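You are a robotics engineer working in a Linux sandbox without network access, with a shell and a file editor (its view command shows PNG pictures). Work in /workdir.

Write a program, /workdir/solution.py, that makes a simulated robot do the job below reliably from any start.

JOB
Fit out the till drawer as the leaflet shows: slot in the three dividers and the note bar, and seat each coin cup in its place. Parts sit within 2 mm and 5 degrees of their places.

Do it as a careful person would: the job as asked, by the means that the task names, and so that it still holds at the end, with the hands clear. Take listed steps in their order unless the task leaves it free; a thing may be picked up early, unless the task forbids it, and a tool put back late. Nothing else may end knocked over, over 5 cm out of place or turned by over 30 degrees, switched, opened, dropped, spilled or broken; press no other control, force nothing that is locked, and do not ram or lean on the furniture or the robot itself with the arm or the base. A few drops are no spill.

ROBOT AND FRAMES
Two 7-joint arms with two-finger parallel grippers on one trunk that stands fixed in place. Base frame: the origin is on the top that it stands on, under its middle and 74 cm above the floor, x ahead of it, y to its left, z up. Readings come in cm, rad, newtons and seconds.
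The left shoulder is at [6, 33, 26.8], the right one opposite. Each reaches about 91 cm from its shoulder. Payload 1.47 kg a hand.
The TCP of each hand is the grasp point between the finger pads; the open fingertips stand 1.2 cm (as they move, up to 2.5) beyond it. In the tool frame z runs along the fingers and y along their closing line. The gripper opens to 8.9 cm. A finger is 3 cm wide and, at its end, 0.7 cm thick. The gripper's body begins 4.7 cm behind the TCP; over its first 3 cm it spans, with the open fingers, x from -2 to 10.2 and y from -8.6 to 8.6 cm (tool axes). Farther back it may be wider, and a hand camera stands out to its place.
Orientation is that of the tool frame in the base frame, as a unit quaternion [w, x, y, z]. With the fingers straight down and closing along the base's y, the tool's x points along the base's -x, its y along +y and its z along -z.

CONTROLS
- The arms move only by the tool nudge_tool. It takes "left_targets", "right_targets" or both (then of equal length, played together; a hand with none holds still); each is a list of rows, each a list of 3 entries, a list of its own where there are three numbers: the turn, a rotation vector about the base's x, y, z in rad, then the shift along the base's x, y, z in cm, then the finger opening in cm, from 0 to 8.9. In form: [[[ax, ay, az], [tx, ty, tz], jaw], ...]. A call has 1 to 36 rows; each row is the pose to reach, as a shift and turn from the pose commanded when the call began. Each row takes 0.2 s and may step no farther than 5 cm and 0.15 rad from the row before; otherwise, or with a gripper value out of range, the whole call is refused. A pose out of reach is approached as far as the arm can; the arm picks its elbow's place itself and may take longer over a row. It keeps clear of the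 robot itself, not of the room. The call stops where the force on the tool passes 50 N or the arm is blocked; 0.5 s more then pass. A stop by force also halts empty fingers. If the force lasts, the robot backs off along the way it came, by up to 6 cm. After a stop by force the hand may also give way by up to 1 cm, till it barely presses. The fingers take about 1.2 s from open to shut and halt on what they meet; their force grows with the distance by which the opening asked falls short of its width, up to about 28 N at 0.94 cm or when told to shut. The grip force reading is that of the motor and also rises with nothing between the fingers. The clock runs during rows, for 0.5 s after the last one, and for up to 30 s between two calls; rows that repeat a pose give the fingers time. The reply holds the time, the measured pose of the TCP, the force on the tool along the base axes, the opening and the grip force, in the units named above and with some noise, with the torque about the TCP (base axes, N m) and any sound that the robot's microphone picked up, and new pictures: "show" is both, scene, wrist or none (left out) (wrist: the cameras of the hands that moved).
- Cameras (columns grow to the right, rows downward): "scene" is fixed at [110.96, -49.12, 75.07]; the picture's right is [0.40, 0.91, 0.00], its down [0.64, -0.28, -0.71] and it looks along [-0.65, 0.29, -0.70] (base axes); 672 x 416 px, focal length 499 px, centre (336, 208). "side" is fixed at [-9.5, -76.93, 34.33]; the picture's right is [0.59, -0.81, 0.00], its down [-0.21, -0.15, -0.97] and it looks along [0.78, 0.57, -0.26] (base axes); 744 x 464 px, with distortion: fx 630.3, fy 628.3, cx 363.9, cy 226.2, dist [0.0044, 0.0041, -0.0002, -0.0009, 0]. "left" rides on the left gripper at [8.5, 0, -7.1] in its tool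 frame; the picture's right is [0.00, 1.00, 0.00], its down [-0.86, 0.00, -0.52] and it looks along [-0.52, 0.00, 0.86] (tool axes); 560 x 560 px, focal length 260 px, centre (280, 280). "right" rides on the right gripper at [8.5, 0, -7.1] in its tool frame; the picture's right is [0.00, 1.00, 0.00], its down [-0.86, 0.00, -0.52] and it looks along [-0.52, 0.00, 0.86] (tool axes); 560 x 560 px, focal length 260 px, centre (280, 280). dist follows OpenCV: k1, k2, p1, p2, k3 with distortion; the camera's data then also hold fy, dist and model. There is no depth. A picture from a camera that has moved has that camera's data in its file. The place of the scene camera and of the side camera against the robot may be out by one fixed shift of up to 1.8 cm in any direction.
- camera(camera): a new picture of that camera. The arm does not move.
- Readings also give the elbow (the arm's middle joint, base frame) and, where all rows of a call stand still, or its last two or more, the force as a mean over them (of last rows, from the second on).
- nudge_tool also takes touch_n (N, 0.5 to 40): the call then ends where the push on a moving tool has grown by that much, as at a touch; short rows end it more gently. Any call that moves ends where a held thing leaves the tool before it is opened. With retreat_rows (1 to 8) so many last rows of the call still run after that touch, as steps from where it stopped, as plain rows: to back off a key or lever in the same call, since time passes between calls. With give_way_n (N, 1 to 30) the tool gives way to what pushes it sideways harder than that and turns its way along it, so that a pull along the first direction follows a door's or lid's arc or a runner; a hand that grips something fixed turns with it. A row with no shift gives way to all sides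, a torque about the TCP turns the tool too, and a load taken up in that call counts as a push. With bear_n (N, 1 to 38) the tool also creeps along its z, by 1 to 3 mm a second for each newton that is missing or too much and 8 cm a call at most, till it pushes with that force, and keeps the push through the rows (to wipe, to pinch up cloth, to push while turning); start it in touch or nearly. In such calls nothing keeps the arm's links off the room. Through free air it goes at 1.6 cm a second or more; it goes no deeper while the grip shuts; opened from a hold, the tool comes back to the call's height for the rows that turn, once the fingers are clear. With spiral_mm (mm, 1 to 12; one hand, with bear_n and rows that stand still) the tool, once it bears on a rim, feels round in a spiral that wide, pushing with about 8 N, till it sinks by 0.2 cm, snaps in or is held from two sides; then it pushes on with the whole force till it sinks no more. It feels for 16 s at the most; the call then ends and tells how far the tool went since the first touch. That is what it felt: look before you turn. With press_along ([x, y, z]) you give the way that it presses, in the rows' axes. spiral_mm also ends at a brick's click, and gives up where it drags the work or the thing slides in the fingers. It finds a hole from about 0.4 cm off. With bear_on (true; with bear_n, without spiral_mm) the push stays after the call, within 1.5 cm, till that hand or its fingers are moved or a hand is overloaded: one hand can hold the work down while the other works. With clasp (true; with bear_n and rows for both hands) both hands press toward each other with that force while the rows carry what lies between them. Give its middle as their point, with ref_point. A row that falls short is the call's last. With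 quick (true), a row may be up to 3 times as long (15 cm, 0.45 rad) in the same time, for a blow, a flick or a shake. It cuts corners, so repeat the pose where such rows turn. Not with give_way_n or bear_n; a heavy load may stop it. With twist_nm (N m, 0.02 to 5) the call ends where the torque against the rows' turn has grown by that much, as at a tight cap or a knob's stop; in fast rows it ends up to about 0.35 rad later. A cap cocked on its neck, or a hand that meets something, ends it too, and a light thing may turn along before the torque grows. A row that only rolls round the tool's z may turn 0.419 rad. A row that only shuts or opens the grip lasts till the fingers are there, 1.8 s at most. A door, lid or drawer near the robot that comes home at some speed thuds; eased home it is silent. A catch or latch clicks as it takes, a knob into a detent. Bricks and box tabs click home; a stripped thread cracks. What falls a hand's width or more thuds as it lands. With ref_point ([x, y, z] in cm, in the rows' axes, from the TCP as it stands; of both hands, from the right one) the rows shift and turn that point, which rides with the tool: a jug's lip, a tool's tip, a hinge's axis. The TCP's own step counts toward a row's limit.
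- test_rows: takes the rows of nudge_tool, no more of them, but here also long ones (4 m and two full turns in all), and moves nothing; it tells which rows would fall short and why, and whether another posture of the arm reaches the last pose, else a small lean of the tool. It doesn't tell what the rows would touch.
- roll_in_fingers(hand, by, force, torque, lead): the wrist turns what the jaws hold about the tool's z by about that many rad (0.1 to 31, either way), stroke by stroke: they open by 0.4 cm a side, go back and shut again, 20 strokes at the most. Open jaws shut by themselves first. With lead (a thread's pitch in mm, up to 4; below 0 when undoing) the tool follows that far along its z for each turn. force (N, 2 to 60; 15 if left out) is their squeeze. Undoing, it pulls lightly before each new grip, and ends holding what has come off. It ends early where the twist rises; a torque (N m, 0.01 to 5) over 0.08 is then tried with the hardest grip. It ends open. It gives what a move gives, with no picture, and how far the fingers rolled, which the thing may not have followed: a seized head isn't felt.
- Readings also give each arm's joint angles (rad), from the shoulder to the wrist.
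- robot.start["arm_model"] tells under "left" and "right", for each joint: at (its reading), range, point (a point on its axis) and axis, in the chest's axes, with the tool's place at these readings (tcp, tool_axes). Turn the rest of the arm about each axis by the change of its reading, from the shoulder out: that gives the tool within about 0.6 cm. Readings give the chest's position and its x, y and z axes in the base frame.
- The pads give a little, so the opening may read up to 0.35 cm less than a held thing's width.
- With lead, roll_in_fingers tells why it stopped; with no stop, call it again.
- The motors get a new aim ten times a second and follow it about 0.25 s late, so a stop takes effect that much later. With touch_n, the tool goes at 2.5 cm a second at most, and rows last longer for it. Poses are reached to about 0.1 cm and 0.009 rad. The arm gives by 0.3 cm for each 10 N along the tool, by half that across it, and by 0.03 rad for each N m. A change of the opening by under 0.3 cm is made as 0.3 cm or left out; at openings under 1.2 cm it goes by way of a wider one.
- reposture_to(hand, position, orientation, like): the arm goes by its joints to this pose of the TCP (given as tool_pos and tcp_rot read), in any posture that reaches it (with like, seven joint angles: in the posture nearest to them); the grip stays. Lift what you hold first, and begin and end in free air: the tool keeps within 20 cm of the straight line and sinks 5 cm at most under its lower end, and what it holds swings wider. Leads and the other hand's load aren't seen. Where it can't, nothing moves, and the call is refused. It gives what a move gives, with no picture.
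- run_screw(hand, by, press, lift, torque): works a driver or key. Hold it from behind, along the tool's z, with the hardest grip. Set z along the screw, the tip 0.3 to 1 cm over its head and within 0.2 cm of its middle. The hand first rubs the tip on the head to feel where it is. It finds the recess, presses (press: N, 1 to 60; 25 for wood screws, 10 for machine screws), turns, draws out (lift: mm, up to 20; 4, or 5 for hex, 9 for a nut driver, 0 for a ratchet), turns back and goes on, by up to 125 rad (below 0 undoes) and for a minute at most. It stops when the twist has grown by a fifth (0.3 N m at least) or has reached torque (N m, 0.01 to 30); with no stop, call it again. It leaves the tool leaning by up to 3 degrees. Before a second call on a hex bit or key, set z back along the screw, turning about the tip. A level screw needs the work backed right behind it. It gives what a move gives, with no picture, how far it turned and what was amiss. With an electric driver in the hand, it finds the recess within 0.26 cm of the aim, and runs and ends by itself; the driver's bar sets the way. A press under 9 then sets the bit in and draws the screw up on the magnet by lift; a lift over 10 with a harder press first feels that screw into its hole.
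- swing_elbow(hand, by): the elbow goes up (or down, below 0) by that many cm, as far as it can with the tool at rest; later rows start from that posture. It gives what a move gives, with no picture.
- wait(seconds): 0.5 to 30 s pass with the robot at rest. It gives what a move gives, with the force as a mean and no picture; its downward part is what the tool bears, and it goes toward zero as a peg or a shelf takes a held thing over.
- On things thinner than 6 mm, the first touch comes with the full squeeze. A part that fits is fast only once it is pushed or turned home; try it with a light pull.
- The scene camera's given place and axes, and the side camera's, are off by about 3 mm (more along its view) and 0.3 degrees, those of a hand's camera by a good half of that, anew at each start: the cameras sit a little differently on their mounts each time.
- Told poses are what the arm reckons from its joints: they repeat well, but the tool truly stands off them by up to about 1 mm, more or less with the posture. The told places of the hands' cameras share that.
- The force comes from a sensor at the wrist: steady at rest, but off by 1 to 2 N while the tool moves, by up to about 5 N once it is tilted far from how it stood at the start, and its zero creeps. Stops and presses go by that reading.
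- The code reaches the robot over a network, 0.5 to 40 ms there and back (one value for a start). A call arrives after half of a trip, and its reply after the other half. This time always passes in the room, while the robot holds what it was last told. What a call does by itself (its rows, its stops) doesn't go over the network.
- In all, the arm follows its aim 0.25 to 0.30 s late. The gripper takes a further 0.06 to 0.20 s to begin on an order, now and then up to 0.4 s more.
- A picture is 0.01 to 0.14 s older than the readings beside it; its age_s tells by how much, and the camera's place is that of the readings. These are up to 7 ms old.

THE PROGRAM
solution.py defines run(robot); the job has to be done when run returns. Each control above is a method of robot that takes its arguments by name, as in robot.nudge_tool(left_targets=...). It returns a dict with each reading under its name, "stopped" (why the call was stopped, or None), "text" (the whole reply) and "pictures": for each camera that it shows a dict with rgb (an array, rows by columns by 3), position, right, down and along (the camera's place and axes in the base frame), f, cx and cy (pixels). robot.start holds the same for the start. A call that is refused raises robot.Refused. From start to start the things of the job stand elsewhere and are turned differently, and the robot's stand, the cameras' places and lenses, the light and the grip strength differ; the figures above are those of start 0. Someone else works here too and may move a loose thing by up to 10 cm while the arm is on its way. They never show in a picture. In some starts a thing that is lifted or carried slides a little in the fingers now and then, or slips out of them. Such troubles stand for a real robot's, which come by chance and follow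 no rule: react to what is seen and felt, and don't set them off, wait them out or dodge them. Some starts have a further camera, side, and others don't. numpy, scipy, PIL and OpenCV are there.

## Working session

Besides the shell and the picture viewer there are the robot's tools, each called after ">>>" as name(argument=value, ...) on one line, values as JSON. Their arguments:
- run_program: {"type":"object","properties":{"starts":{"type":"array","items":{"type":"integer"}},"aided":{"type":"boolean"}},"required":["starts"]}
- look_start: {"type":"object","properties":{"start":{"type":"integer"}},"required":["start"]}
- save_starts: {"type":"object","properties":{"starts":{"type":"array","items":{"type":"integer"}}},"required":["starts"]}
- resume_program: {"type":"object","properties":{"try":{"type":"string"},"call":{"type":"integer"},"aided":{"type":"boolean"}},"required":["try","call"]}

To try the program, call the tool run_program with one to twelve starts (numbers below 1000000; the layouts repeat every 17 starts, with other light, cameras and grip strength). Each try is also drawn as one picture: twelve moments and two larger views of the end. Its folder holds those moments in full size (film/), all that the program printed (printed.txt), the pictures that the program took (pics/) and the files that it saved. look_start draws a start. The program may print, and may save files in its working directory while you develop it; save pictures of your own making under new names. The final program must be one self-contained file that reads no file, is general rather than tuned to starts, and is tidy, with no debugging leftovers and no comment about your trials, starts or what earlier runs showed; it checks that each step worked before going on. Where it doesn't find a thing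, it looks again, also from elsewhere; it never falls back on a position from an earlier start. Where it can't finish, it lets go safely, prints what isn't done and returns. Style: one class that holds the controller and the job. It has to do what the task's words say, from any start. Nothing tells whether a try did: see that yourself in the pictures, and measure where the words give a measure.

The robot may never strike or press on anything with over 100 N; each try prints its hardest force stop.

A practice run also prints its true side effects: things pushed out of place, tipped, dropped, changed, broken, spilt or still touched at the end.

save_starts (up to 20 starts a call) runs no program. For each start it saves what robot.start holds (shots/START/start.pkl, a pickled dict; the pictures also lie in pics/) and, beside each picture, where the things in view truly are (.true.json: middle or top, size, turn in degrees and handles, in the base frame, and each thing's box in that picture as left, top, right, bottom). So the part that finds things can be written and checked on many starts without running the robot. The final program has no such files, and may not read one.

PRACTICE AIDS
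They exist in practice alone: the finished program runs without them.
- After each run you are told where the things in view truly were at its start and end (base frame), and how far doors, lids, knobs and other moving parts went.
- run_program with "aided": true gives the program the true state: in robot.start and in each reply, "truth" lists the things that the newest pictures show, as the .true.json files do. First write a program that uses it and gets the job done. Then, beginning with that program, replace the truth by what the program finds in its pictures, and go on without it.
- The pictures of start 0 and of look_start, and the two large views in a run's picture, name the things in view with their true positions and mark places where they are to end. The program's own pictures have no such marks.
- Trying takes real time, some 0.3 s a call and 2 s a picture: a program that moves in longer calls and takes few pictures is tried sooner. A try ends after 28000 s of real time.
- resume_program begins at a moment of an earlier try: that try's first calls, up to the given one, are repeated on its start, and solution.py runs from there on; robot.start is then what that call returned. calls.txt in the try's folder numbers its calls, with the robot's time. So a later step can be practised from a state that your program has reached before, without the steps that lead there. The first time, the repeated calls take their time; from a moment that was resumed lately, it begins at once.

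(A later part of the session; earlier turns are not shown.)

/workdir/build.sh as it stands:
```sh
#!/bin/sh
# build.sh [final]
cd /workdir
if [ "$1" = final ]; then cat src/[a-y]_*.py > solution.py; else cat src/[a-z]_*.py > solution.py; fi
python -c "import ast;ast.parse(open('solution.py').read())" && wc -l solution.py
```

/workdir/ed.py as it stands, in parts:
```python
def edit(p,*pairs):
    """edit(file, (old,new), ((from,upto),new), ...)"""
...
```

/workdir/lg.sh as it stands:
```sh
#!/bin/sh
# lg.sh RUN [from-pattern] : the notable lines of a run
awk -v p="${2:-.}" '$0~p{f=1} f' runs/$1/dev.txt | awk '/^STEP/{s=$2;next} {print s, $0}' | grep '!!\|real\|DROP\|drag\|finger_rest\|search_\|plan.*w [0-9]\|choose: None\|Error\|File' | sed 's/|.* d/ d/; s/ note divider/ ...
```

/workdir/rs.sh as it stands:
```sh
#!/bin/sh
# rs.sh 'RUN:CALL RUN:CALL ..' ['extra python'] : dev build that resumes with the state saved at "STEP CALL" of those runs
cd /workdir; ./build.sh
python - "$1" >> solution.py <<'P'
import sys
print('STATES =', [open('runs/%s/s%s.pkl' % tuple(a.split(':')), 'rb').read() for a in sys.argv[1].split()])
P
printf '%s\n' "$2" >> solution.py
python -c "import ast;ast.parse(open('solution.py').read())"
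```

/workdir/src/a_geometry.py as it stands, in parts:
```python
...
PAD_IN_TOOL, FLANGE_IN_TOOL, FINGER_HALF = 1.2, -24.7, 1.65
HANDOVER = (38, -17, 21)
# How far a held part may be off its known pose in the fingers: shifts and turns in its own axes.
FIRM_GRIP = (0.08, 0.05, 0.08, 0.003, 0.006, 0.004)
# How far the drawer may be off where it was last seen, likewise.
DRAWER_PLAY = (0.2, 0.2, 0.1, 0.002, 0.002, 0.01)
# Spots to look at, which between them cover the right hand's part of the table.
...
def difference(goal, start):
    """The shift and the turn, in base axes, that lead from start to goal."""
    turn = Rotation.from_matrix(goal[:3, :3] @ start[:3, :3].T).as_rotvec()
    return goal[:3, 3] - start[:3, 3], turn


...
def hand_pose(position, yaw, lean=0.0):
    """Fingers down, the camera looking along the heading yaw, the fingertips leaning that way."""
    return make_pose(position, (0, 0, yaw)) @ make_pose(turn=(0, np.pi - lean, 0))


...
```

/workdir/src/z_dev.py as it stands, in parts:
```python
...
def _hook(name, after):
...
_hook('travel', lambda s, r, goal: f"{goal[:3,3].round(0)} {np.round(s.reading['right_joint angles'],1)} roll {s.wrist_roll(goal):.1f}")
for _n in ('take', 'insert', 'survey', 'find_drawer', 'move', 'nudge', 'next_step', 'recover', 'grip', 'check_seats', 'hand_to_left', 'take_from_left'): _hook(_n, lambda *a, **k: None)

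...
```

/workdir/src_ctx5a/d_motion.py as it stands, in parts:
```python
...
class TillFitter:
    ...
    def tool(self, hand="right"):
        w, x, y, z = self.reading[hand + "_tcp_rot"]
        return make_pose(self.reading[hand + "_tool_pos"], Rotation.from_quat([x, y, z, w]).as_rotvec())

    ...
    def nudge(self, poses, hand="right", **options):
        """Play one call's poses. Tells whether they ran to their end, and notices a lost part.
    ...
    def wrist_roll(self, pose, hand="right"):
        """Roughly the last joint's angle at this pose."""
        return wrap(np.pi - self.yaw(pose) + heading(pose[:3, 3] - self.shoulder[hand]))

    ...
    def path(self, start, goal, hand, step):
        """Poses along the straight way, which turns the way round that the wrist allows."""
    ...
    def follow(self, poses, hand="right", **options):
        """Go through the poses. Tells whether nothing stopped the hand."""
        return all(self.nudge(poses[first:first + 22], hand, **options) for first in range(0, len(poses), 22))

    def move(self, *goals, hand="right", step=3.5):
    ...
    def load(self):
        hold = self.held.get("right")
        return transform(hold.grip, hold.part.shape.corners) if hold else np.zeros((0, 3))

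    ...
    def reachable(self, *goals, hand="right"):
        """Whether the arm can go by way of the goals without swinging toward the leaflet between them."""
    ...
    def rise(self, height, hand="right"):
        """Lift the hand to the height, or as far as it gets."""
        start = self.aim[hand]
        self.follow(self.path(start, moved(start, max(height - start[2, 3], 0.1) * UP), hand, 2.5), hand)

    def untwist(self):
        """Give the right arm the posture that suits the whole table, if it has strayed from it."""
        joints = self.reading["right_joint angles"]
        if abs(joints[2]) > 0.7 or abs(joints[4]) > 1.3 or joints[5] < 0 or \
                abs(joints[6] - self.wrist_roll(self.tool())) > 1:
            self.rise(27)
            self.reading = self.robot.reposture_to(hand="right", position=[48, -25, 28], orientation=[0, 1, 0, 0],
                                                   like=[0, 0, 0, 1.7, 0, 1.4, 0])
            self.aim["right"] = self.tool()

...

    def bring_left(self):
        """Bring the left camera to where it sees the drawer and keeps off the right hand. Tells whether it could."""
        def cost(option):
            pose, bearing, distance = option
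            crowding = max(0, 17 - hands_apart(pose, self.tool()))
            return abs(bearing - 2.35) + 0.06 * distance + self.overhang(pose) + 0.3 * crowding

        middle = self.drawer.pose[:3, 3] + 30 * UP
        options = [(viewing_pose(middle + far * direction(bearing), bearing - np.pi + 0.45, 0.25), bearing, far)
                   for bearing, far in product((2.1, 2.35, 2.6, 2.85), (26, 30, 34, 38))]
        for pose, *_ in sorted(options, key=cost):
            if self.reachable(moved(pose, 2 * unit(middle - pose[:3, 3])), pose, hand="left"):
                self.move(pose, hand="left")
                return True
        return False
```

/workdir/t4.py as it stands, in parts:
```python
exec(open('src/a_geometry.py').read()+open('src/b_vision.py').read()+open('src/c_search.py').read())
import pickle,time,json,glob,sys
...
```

```bash
cd /workdir; ./lg.sh 025_start0; echo; ./lg.sh 026_start12; grep -n -B14 -A6 "did not get" runs/026_start12/dev.txt | head -60 | cut -c1-200
```

```text
66 [123] search_slat: second note (28, -21) 0.94 [ 35.39 -20.19   4.6 ] [-89.6  -0.2 -90.3] d1
66 [123] search_slat: note bar (28, -21) 0.73 [ 43.01 -46.3    6.33] [ 62.9 -14.  157.2] d2
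66 [146] search_slat: note bar (43, -46) 0.61 [ 35.5  -20.84   3.49] [ 0.3 -0.4 96.7] d3
66 [146] plan: first note tool [0.5 0.  4.4] z [-0.38  0.   -0.92] w 0.6/2.4
105 [183] plan: second note tool [ 0.  -1.3  2.2] z [0. 1. 0.] w 4.5/6.1
114 [202] choose: None
126 [229] plan: second note tool [-0.1  0.   4.2] z [ 0.1  0.  -1. ] w 0.6/2.4
160 [272] plan: note bar tool [-0.   0.   2.2] z [ 0.  0. -1.] w 1.2/3.0
188 [308] search_cup: red cup (77, -22) 0.97 [ 82.45 -12.11   3.57] [-0.2 -0.4 49.8]
188 [308] search_cup: yellow cup (77, -22) 0.98 [ 75.16 -31.67   3.55] [ -0.2   0.8 -19.3]
188 [308] search_cup: blue cup (77, -22) 0.97 [ 77.83 -21.03   3.67] [ 0.2 -0.4 91.2]
188 [308] plan: red cup tool [-0.7  0.   4.5] z [ 0.56  0.   -0.83] w 0.5/1.9
215 [349] plan: yellow cup tool [-0.2  0.   3.9] z [ 0.2   0.   -0.98] w 0.5/1.9
238 [374] plan: blue cup tool [0.  0.3 3. ] z [ 0.   -0.29 -0.96] w 5.4/7.2
246 [389] choose: None
252 [406] search_cup: blue cup (28, -21) 0.94 [ 27.53 -14.77   4.15] [ 0.1 -0.2 45. ]
252 [406] plan: blue cup tool [-0.   0.   3.9] z [ 0.  0. -1.] w 0.5/1.9
277 real 404 cpu 51

91 [176] search_slat: second note (28, -21) 0.49 [-10.54  20.94   3.91] [-97.2  16.9 140.3] d1
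91 [189] search_slat: second note (20, -9) 0.50 [ -5.79 -14.01   2.6 ] [-137.    -5.9  -83.4] d2
91 [209] search_slat: second note (40, -31) 0.35 [ 39.73 -41.14   1.89] [21.9  0.2 -0. ] d3
91 [222] search_slat: second note (40, -9) 0.90 [ 56.53 -15.48   6.05] [ 88.9   0.4 -85.9] d4
91 [222] plan: first note tool [0.3 0.  4.4] z [-0.29  0.   -0.96] w 0.6/2.4
143 [268] plan: second note tool [0.  1.3 2.2] z [ 0. -1.  0.] w 4.5/6.1
153 [283] choose: None
164 [306] plan: second note tool [-0.1  0.   4.2] z [ 0.1  0.  -1. ] w 0.6/2.4
164 [322] !! move: the left hand did not get to [34. 12. 36.]  d17
164 [324] !! move: the left hand did not get to [34. 12. 36.]  d18
164 [327] !! move: the left hand did not get to [34. 12. 36.]  d19
164 [329] !! move: the left hand did not get to [34. 12. 36.]  d20
164 [331] !! move: the left hand did not get to [34. 12. 36.]  d21
164 [334] !! move: the left hand did not get to [34. 12. 36.]  d22
164 [336] !! move: the left hand did not get to [34. 12. 36.]  d23
164 [338] !! move: the left hand did not get to [34. 12. 36.]  d24
164 [341] !! move: the left hand did not get to [34. 12. 36.]  d25
164 real 239 cpu 32
52-[283] choose: None
53-[286] travel: [ 38. -18.  22.] [ 0.1 -0.3  0.   2.4  0.6  1.2 -2.1] roll -1.5
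54-[289] confirm: second note divider [ 37.98 -17.01  20.94] [ 90.2  33.8 -71.2] 0.89 d13
55-[294] feel_to: short 0.08 F [0.4, -0.2, -0.6] T [0.04, 0.05, 0.02] w 4.48 
56-[294] confirm: second note divider [ 37.99 -17.01  20.94] [ 90.2  33.8 -71.2] 0.87 d14
57-[296] set_jaw: left 0.0 -> 0.61 F [0.2, 0.7, -2.7] [0.4, -2.5, 1.7]
58-[297] set_jaw: right 5.7 -> 5.63 F [0.2, -0.1, -0.6] [0.1, -1.5, 0.0]
59-STEP 164
60-[306] plan: second note divider tool [-0.1  0.   4.2] z [ 0.1  0.  -1. ] w 0.6/2.4
61-[307] confirm: second note divider [ 37.99 -16.97  20.85] [  1.1  34.  -70.9] 0.93 d15
62-[312] feel_to: short 0.05 F [0.1, 0.0, -0.2] T [0.02, 0.02, 0.0] w 2.37 
63-[312] confirm: second note divider [ 37.98 -16.9   20.78] [  1.1  34.  -70.9] 0.80 d16
64-[314] set_jaw: right 0.0 -> 0.61 F [1.2, 0.3, -0.3] [-0.6, -2.1, 0.0]
65-[315] set_jaw: left 1.8 -> 1.79 F [-0.1, 0.0, -0.3] [0.1, -1.7, 0.1]
66:[322] !! move: the left hand did not get to [34. 12. 36.] | None w 0.61 [ 38.22 -17.95  22.57] [0.068, -0.349, 0.073, 2.442, 0.555, 1.192, -2.007] d17
67:[324] !! move: the left hand did not get to [34. 12. 36.] | None w 0.61 [ 38.23 -17.92  22.68] [0.068, -0.349, 0.073, 2.44, 0.555, 1.194, -2.005] d18
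68:[327] !! move: the left hand did not get to [34. 12. 36.] | None w 0.61 [ 38.22 -17.95  22.75] [0.068, -0.351, 0.073, 2.438, 0.555, 1.196, -2.004] d19
69:[329] !! move: the left hand did not get to [34. 12. 36.] | None w 0.61 [ 38.22 -17.93  22.9 ] [0.068, -0.353, 0.073, 2.436, 0.553, 1.201, -2.002] d20
70:[331] !! move: the left hand did not get to [34. 12. 36.] | None w 0.61 [ 38.22 -17.92  22.98] [0.068, -0.354, 0.073, 2.435, 0.553, 1.203, -2.0] d21
71:[334] !! move: the left hand did not get to [34. 12. 36.] | None w 0.61 [ 38.21 -17.92  23.06] [0.068, -0.354, 0.073, 2.433, 0.553, 1.204, -1.998] d22
72:[336] !! move: the left hand did not get to [34. 12. 36.] | None w 0.61 [ 38.22 -17.93  23.15] [0.068, -0.356, 0.073, 2.431, 0.552, 1.208, -1.998] d23
73:[338] !! move: the left hand did not get to [34. 12. 36.] | None w 0.61 [ 38.29 -17.97  23.33] [0.066, -0.354, 0.072, 2.426, 0.55, 1.211, -1.997] d24
74:[341] !! move: the left hand did not get to [34. 12. 36.] | None w 0.61 [ 38.29 -17.95  23.41] [0.066, -0.356, 0.072, 2.424, 0.55, 1.215, -1.995] d25
75-[349] feel_to: short 0.03 F [-0.2, -0.2, -0.7] T [0.05, -0.02, -0.02] w 0.61 
76-[350] set_jaw: right 1.8 -> 1.79 F [-0.1, -0.1, -0.3] [0.1, -1.5, 0.6]
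77-real 239 cpu 32
```

View /workdir/runs/026_start12/film.png

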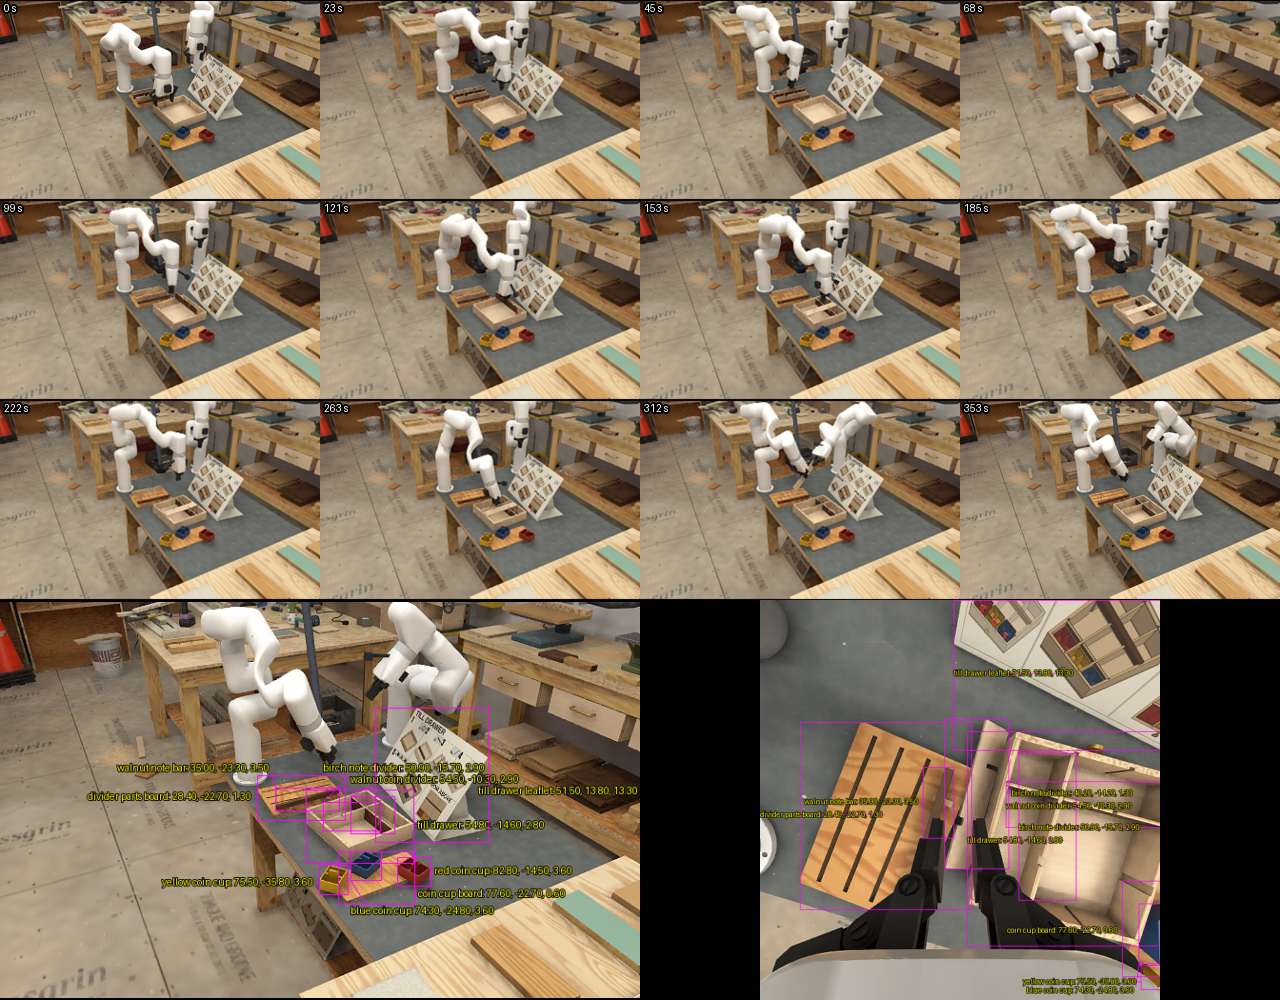

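```bash
cd /workdir && sed -n '174,190p' runs/026_start12/calls.txt | cut -c1-300; ls runs/026_start12 | tr '\n' ' ' | cut -c1-600; cat runs/026_start12/printed.txt | head -3; python - <<'E'
import pickle,numpy as np
np.set_printoptions(precision=3,suppress=True)
for n in (85,153,164):
    try: st=pickle.load(open(f'/workdir/runs/026_start12/s{n}.pkl','rb'))
    except Exception as e: print(n,e); continue
    r=st[0]['reading']; print(n,r['left_joint angles'],r['left_tool_pos'],r['left_tcp_rot'],r['left_elbow'])
s=pickle.load(open('/workdir/shots/12/start.pkl','rb'))
print(s['arm_model']['left']['range'], s['left_joint angles'])
E
```

```text
174 314.9 s nudge_tool
175 317.3 s nudge_tool
176 319.4 s nudge_tool
177 320.2 s nudge_tool
178 321.2 s nudge_tool
179 321.9 s nudge_tool
180 322.7 s nudge_tool
181 323.5 s nudge_tool
182 324.3 s nudge_tool
183 325.1 s nudge_tool
184 325.9 s nudge_tool
185 326.6 s nudge_tool
186 327.4 s nudge_tool
187 328.2 s nudge_tool
188 329.0 s nudge_tool
189 329.8 s nudge_tool
190 330.6 s nudge_tool
calls.txt d001.pkl d002.pkl d003.pkl d004.pkl d005.pkl d006.pkl d007.pkl d008.pkl d009.pkl d010.pkl d011.pkl d012.pkl d013.pkl d014.pkl d015.pkl d016.pkl d017.pkl d018.pkl d019.pkl d020.pkl d021.pkl d022.pkl d023.pkl d024.pkl d025.pkl dev.txt film film.png pics printed.txt s122.pkl s143.pkl s153.pkl s164.pkl s85.pkl s87.pkl s91.pkl solution.py 
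row 1 steps farther than a row can; nothing moved
the left hand did not get to [34. 12. 36.]
the left hand did not get to [34. 12. 36.]
85 [0.426, -0.431, 0.166, 2.073, 0.073, 1.497, -2.573] [33.98, 11.95, 35.97] [-0.003, 0.001, 1.0, -0.001] [-1.21, 35.3, 55.6]
153 [0.445, -0.435, 0.152, 2.079, 0.065, 1.492, -2.56] [34.02, 11.98, 36.0] [0.001, -0.002, 1.0, -0.002] [-1.19, 35.6, 55.59]
164 [2.07, -0.504, -0.937, 2.569, 1.021, -0.218, -2.943] [34.97, -8.26, 27.09] [0.079, -0.144, 0.871, -0.464] [15.2, 40.98, 53.99]
[[-3.05433, 3.05433], [-2.02458, 2.05949], [-3.05433, 3.05433], [-0.05236, 3.15905], [-3.05433, 3.05433], [-1.65806, 3.10669], [-3.05433, 3.05433]] [0.452, 0.148, 0.258, 1.611, -0.038, 1.388, -2.428]
```

```bash
cd /workdir && python - <<'E'
from ed import edit
edit('a_geometry.py',("HANDOVER = (38, -17, 21)\n",'''HANDOVER = (38, -17, 21)
# Where each hand rests: its position, its heading, and about the joint angles that suit its work.
RESTS = {"right": ((48, -25, 28), np.pi, [0, 0, 0, 1.7, 0, 1.4, 0]),
         "left": ((34, 12, 36), 0, [0.45, -0.43, 0.15, 2.08, 0.07, 1.5, -2.56])}
'''))
edit('d_motion.py',(('    def untwist(self):','    def bring_left(self):'),'''    def reposture(self, hand):
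        """Lift the hand, and let the arm go by its joints to its rest."""
        position, yaw, joints = RESTS[hand]
        self.rise(position[2] - 1, hand)
        orientation = np.roll(Rotation.from_matrix(hand_pose(position, yaw)[:3, :3]).as_quat(), 1)
        self.reading = self.robot.reposture_to(hand=hand, position=list(position), orientation=orientation.tolist(),
                                               like=joints)
        self.aim[hand] = self.tool(hand)

    def untwist(self):
        """Give the right arm the posture that suits the whole table, if it has strayed from it."""
        joints = self.reading["right_joint angles"]
        twist = abs(joints[6] - self.wrist_roll(self.tool()))
        if abs(joints[2]) > 0.7 or abs(joints[4]) > 1.3 or joints[5] < 0 or twist > 1:
            self.reposture("right")

    def park_left(self):
        """Bring the left hand to its rest: straight if it can, and else by its joints."""
        position, yaw, joints = RESTS["left"]
        self.jaw["left"] = 0
        if self.reachable(hand_pose(position, yaw), hand="left"):
            self.follow(self.path(self.aim["left"], hand_pose(position, yaw), "left", 3.5), "left")
        if np.abs(np.subtract(self.reading["left_joint angles"], joints)).max() > 0.6:
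            self.reposture("left")

'''),
('''        """Go through the poses. Tells whether nothing stopped the hand."""
        return all(self.nudge(poses[first:first + 22], hand, **options) for first in range(0, len(poses), 22))
''','''        """Go through the poses. Tells whether nothing stopped the hand or held it back."""
        for first in range(0, len(poses), 22):
            shift, turn = difference(poses[first], self.aim[hand])
            if np.linalg.norm(shift) > 4.9 or np.linalg.norm(turn) > 0.148:
                return False
            if not self.nudge(poses[first:first + 22], hand, **options):
                return False
        return True
'''))
edit('z_dev.py',("for _n in ('take', 'insert',","_hook('reposture', lambda s, r, hand: f\"{hand} {s.tool(hand)[:3,3]} {s.reading[hand+'_joint angles']}\")\n_hook('park_left', lambda s, r: f\"{s.tool('left')[:3,3]} {s.reading['left_joint angles']}\")\nfor _n in ('take', 'insert',"))
E
cat ed.py; sed -n '/def reposture/,/def bring_left/p' src/d_motion.py | tail -5; ./rs.sh '026_start12:164 024_start15:92'
```

```text
def edit(p,*pairs):
    """edit(file, (old,new), ((from,upto),new), ...)"""
    p='src/'+p; s=open(p).read()
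    for a,b in pairs:
        if isinstance(a,tuple): a=s[s.index(a[0]):s.index(a[1],s.index(a[0]))]
        assert a in s,a
        s=s.replace(a,b)
    open(p,'w').write(s)
            self.follow(self.path(self.aim["left"], hand_pose(position, yaw), "left", 3.5), "left")
        if np.abs(np.subtract(self.reading["left_joint angles"], joints)).max() > 0.6:
            self.reposture("left")

    def bring_left(self):
1788 solution.py
```

```bash
cd /workdir && python - <<'E'
from ed import edit
edit('d_motion.py',('''        if np.abs(np.subtract(self.reading["left_joint angles"], joints)).max() > 0.6:
''','''        twist = np.abs(np.subtract(self.reading["left_joint angles"], joints)).max()
        if twist > 0.6 or np.linalg.norm(self.tool("left")[:3, 3] - position) > 1:
'''))
E
./rs.sh '026_start12:164 024_start15:92'
```

```text
1789 solution.py
```

>>> resume_program(try="026_start12", call=164)

```text
start 12: the program ran to its end; ended at 651 s after 223 calls; force stops 0; side effects: none; picture: runs/027_start12/film.png
truly, at the start (base frame, cm): till drawer middle [54.8, -14.5, 2.8], turned -177.0 degrees; walnut coin divider middle [26.3, -22.5, 2.9], turned 85.0 degrees; birch note divider middle [22.0, -22.2, 2.9], turned 85.0 degrees; birch note divider middle [30.6, -22.9, 2.9], turned -95.0 degrees; walnut note bar middle [35.0, -23.2, 3.5], turned 85.0 degrees; red coin cup middle [82.8, -14.5, 3.6], turned -164.0 degrees; yellow coin cup middle [75.5, -35.8, 3.6], turned 128.0 degrees; blue coin cup middle [74.3, -24.8, 3.6], turned -66.0 degrees; coin cup board middle [77.6, -22.7, 0.6], turned 0.0 degrees; till drawer leaflet middle [51.5, 13.8, 13.3], turned -7.0 degrees; divider parts board middle [28.5, -22.7, 1.3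], turned -5.0 degrees
truly, at the end (base frame, cm): till drawer middle [54.8, -14.6, 2.8], turned -177.0 degrees; walnut coin divider middle [54.6, -10.4, 2.9], turned -177.0 degrees; birch note divider middle [51.0, -15.8, 2.9], turned -87.0 degrees; birch note divider middle [58.8, -15.3, 2.9], turned -87.0 degrees; walnut note bar middle [55.2, -19.5, 5.2], turned -177.0 degrees; red coin cup middle [62.2, -6.8, 3.0], turned 3.0 degrees; yellow coin cup middle [54.5, -7.3, 3.0], turned 3.0 degrees; blue coin cup middle [46.7, -7.7, 3.0], turned 3.0 degrees; coin cup board middle [77.6, -22.7, 0.6], turned 0.0 degrees; till drawer leaflet middle [51.5, 13.8, 13.3], turned -7.0 degrees; divider parts board middle [28.4, -22.7, 1.3], turned -5.0 degrees
the second note divider slipped out of the fingers
the fingers missed the second note divider
the red cup slipped out of the fingers
```

>>> resume_program(try="024_start15", call=92)

```text
start 15: the program ran to its end; ended at 456 s after 208 calls; force stops 0; side effects: none; picture: runs/028_start15/film.png
truly, at the start (base frame, cm): till drawer middle [53.1, -18.9, 2.8], turned -91.0 degrees; walnut coin divider middle [25.8, -24.7, 2.9], turned 92.0 degrees; birch note divider middle [21.5, -24.8, 2.9], turned 92.0 degrees; birch note divider middle [30.1, -24.5, 2.9], turned -88.0 degrees; walnut note bar middle [34.5, -24.3, 3.5], turned 92.0 degrees; red coin cup middle [82.7, -8.2, 3.2], turned -25.0 degrees; yellow coin cup middle [76.9, -34.1, 3.6], turned 119.0 degrees; blue coin cup middle [73.8, -23.5, 3.6], turned 81.0 degrees; till drawer leaflet middle [53.4, 14.6, 13.3], turned -13.0 degrees; coin cup board middle [77.4, -22.8, 0.6], turned 3.0 degrees; divider parts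 board middle [28.0, -24.6, 1.3], turned 2.0 degrees
truly, at the end (base frame, cm): till drawer middle [53.1, -18.8, 2.8], turned -91.0 degrees; walnut coin divider middle [48.9, -18.8, 2.9], turned 89.0 degrees; birch note divider middle [54.1, -22.7, 2.9], turned -1.0 degrees; birch note divider middle [54.1, -14.9, 2.9], turned -1.0 degrees; walnut note bar middle [58.1, -18.9, 5.2], turned -91.0 degrees; red coin cup middle [45.9, -10.9, 3.0], turned 90.0 degrees; yellow coin cup middle [45.9, -18.7, 3.0], turned 90.0 degrees; blue coin cup middle [45.8, -26.6, 3.0], turned 89.0 degrees; coin cup board middle [77.4, -22.8, 0.6], turned 3.0 degrees; divider parts board middle [27.9, -24.6, 1.3], turned 2.0 degrees; till drawer leaflet middle [53.4, 14.6, 13.3], turned -13.0 degrees; counter door blank middle [36.5, -5.8, -20.1], turned 0.0 degrees
```

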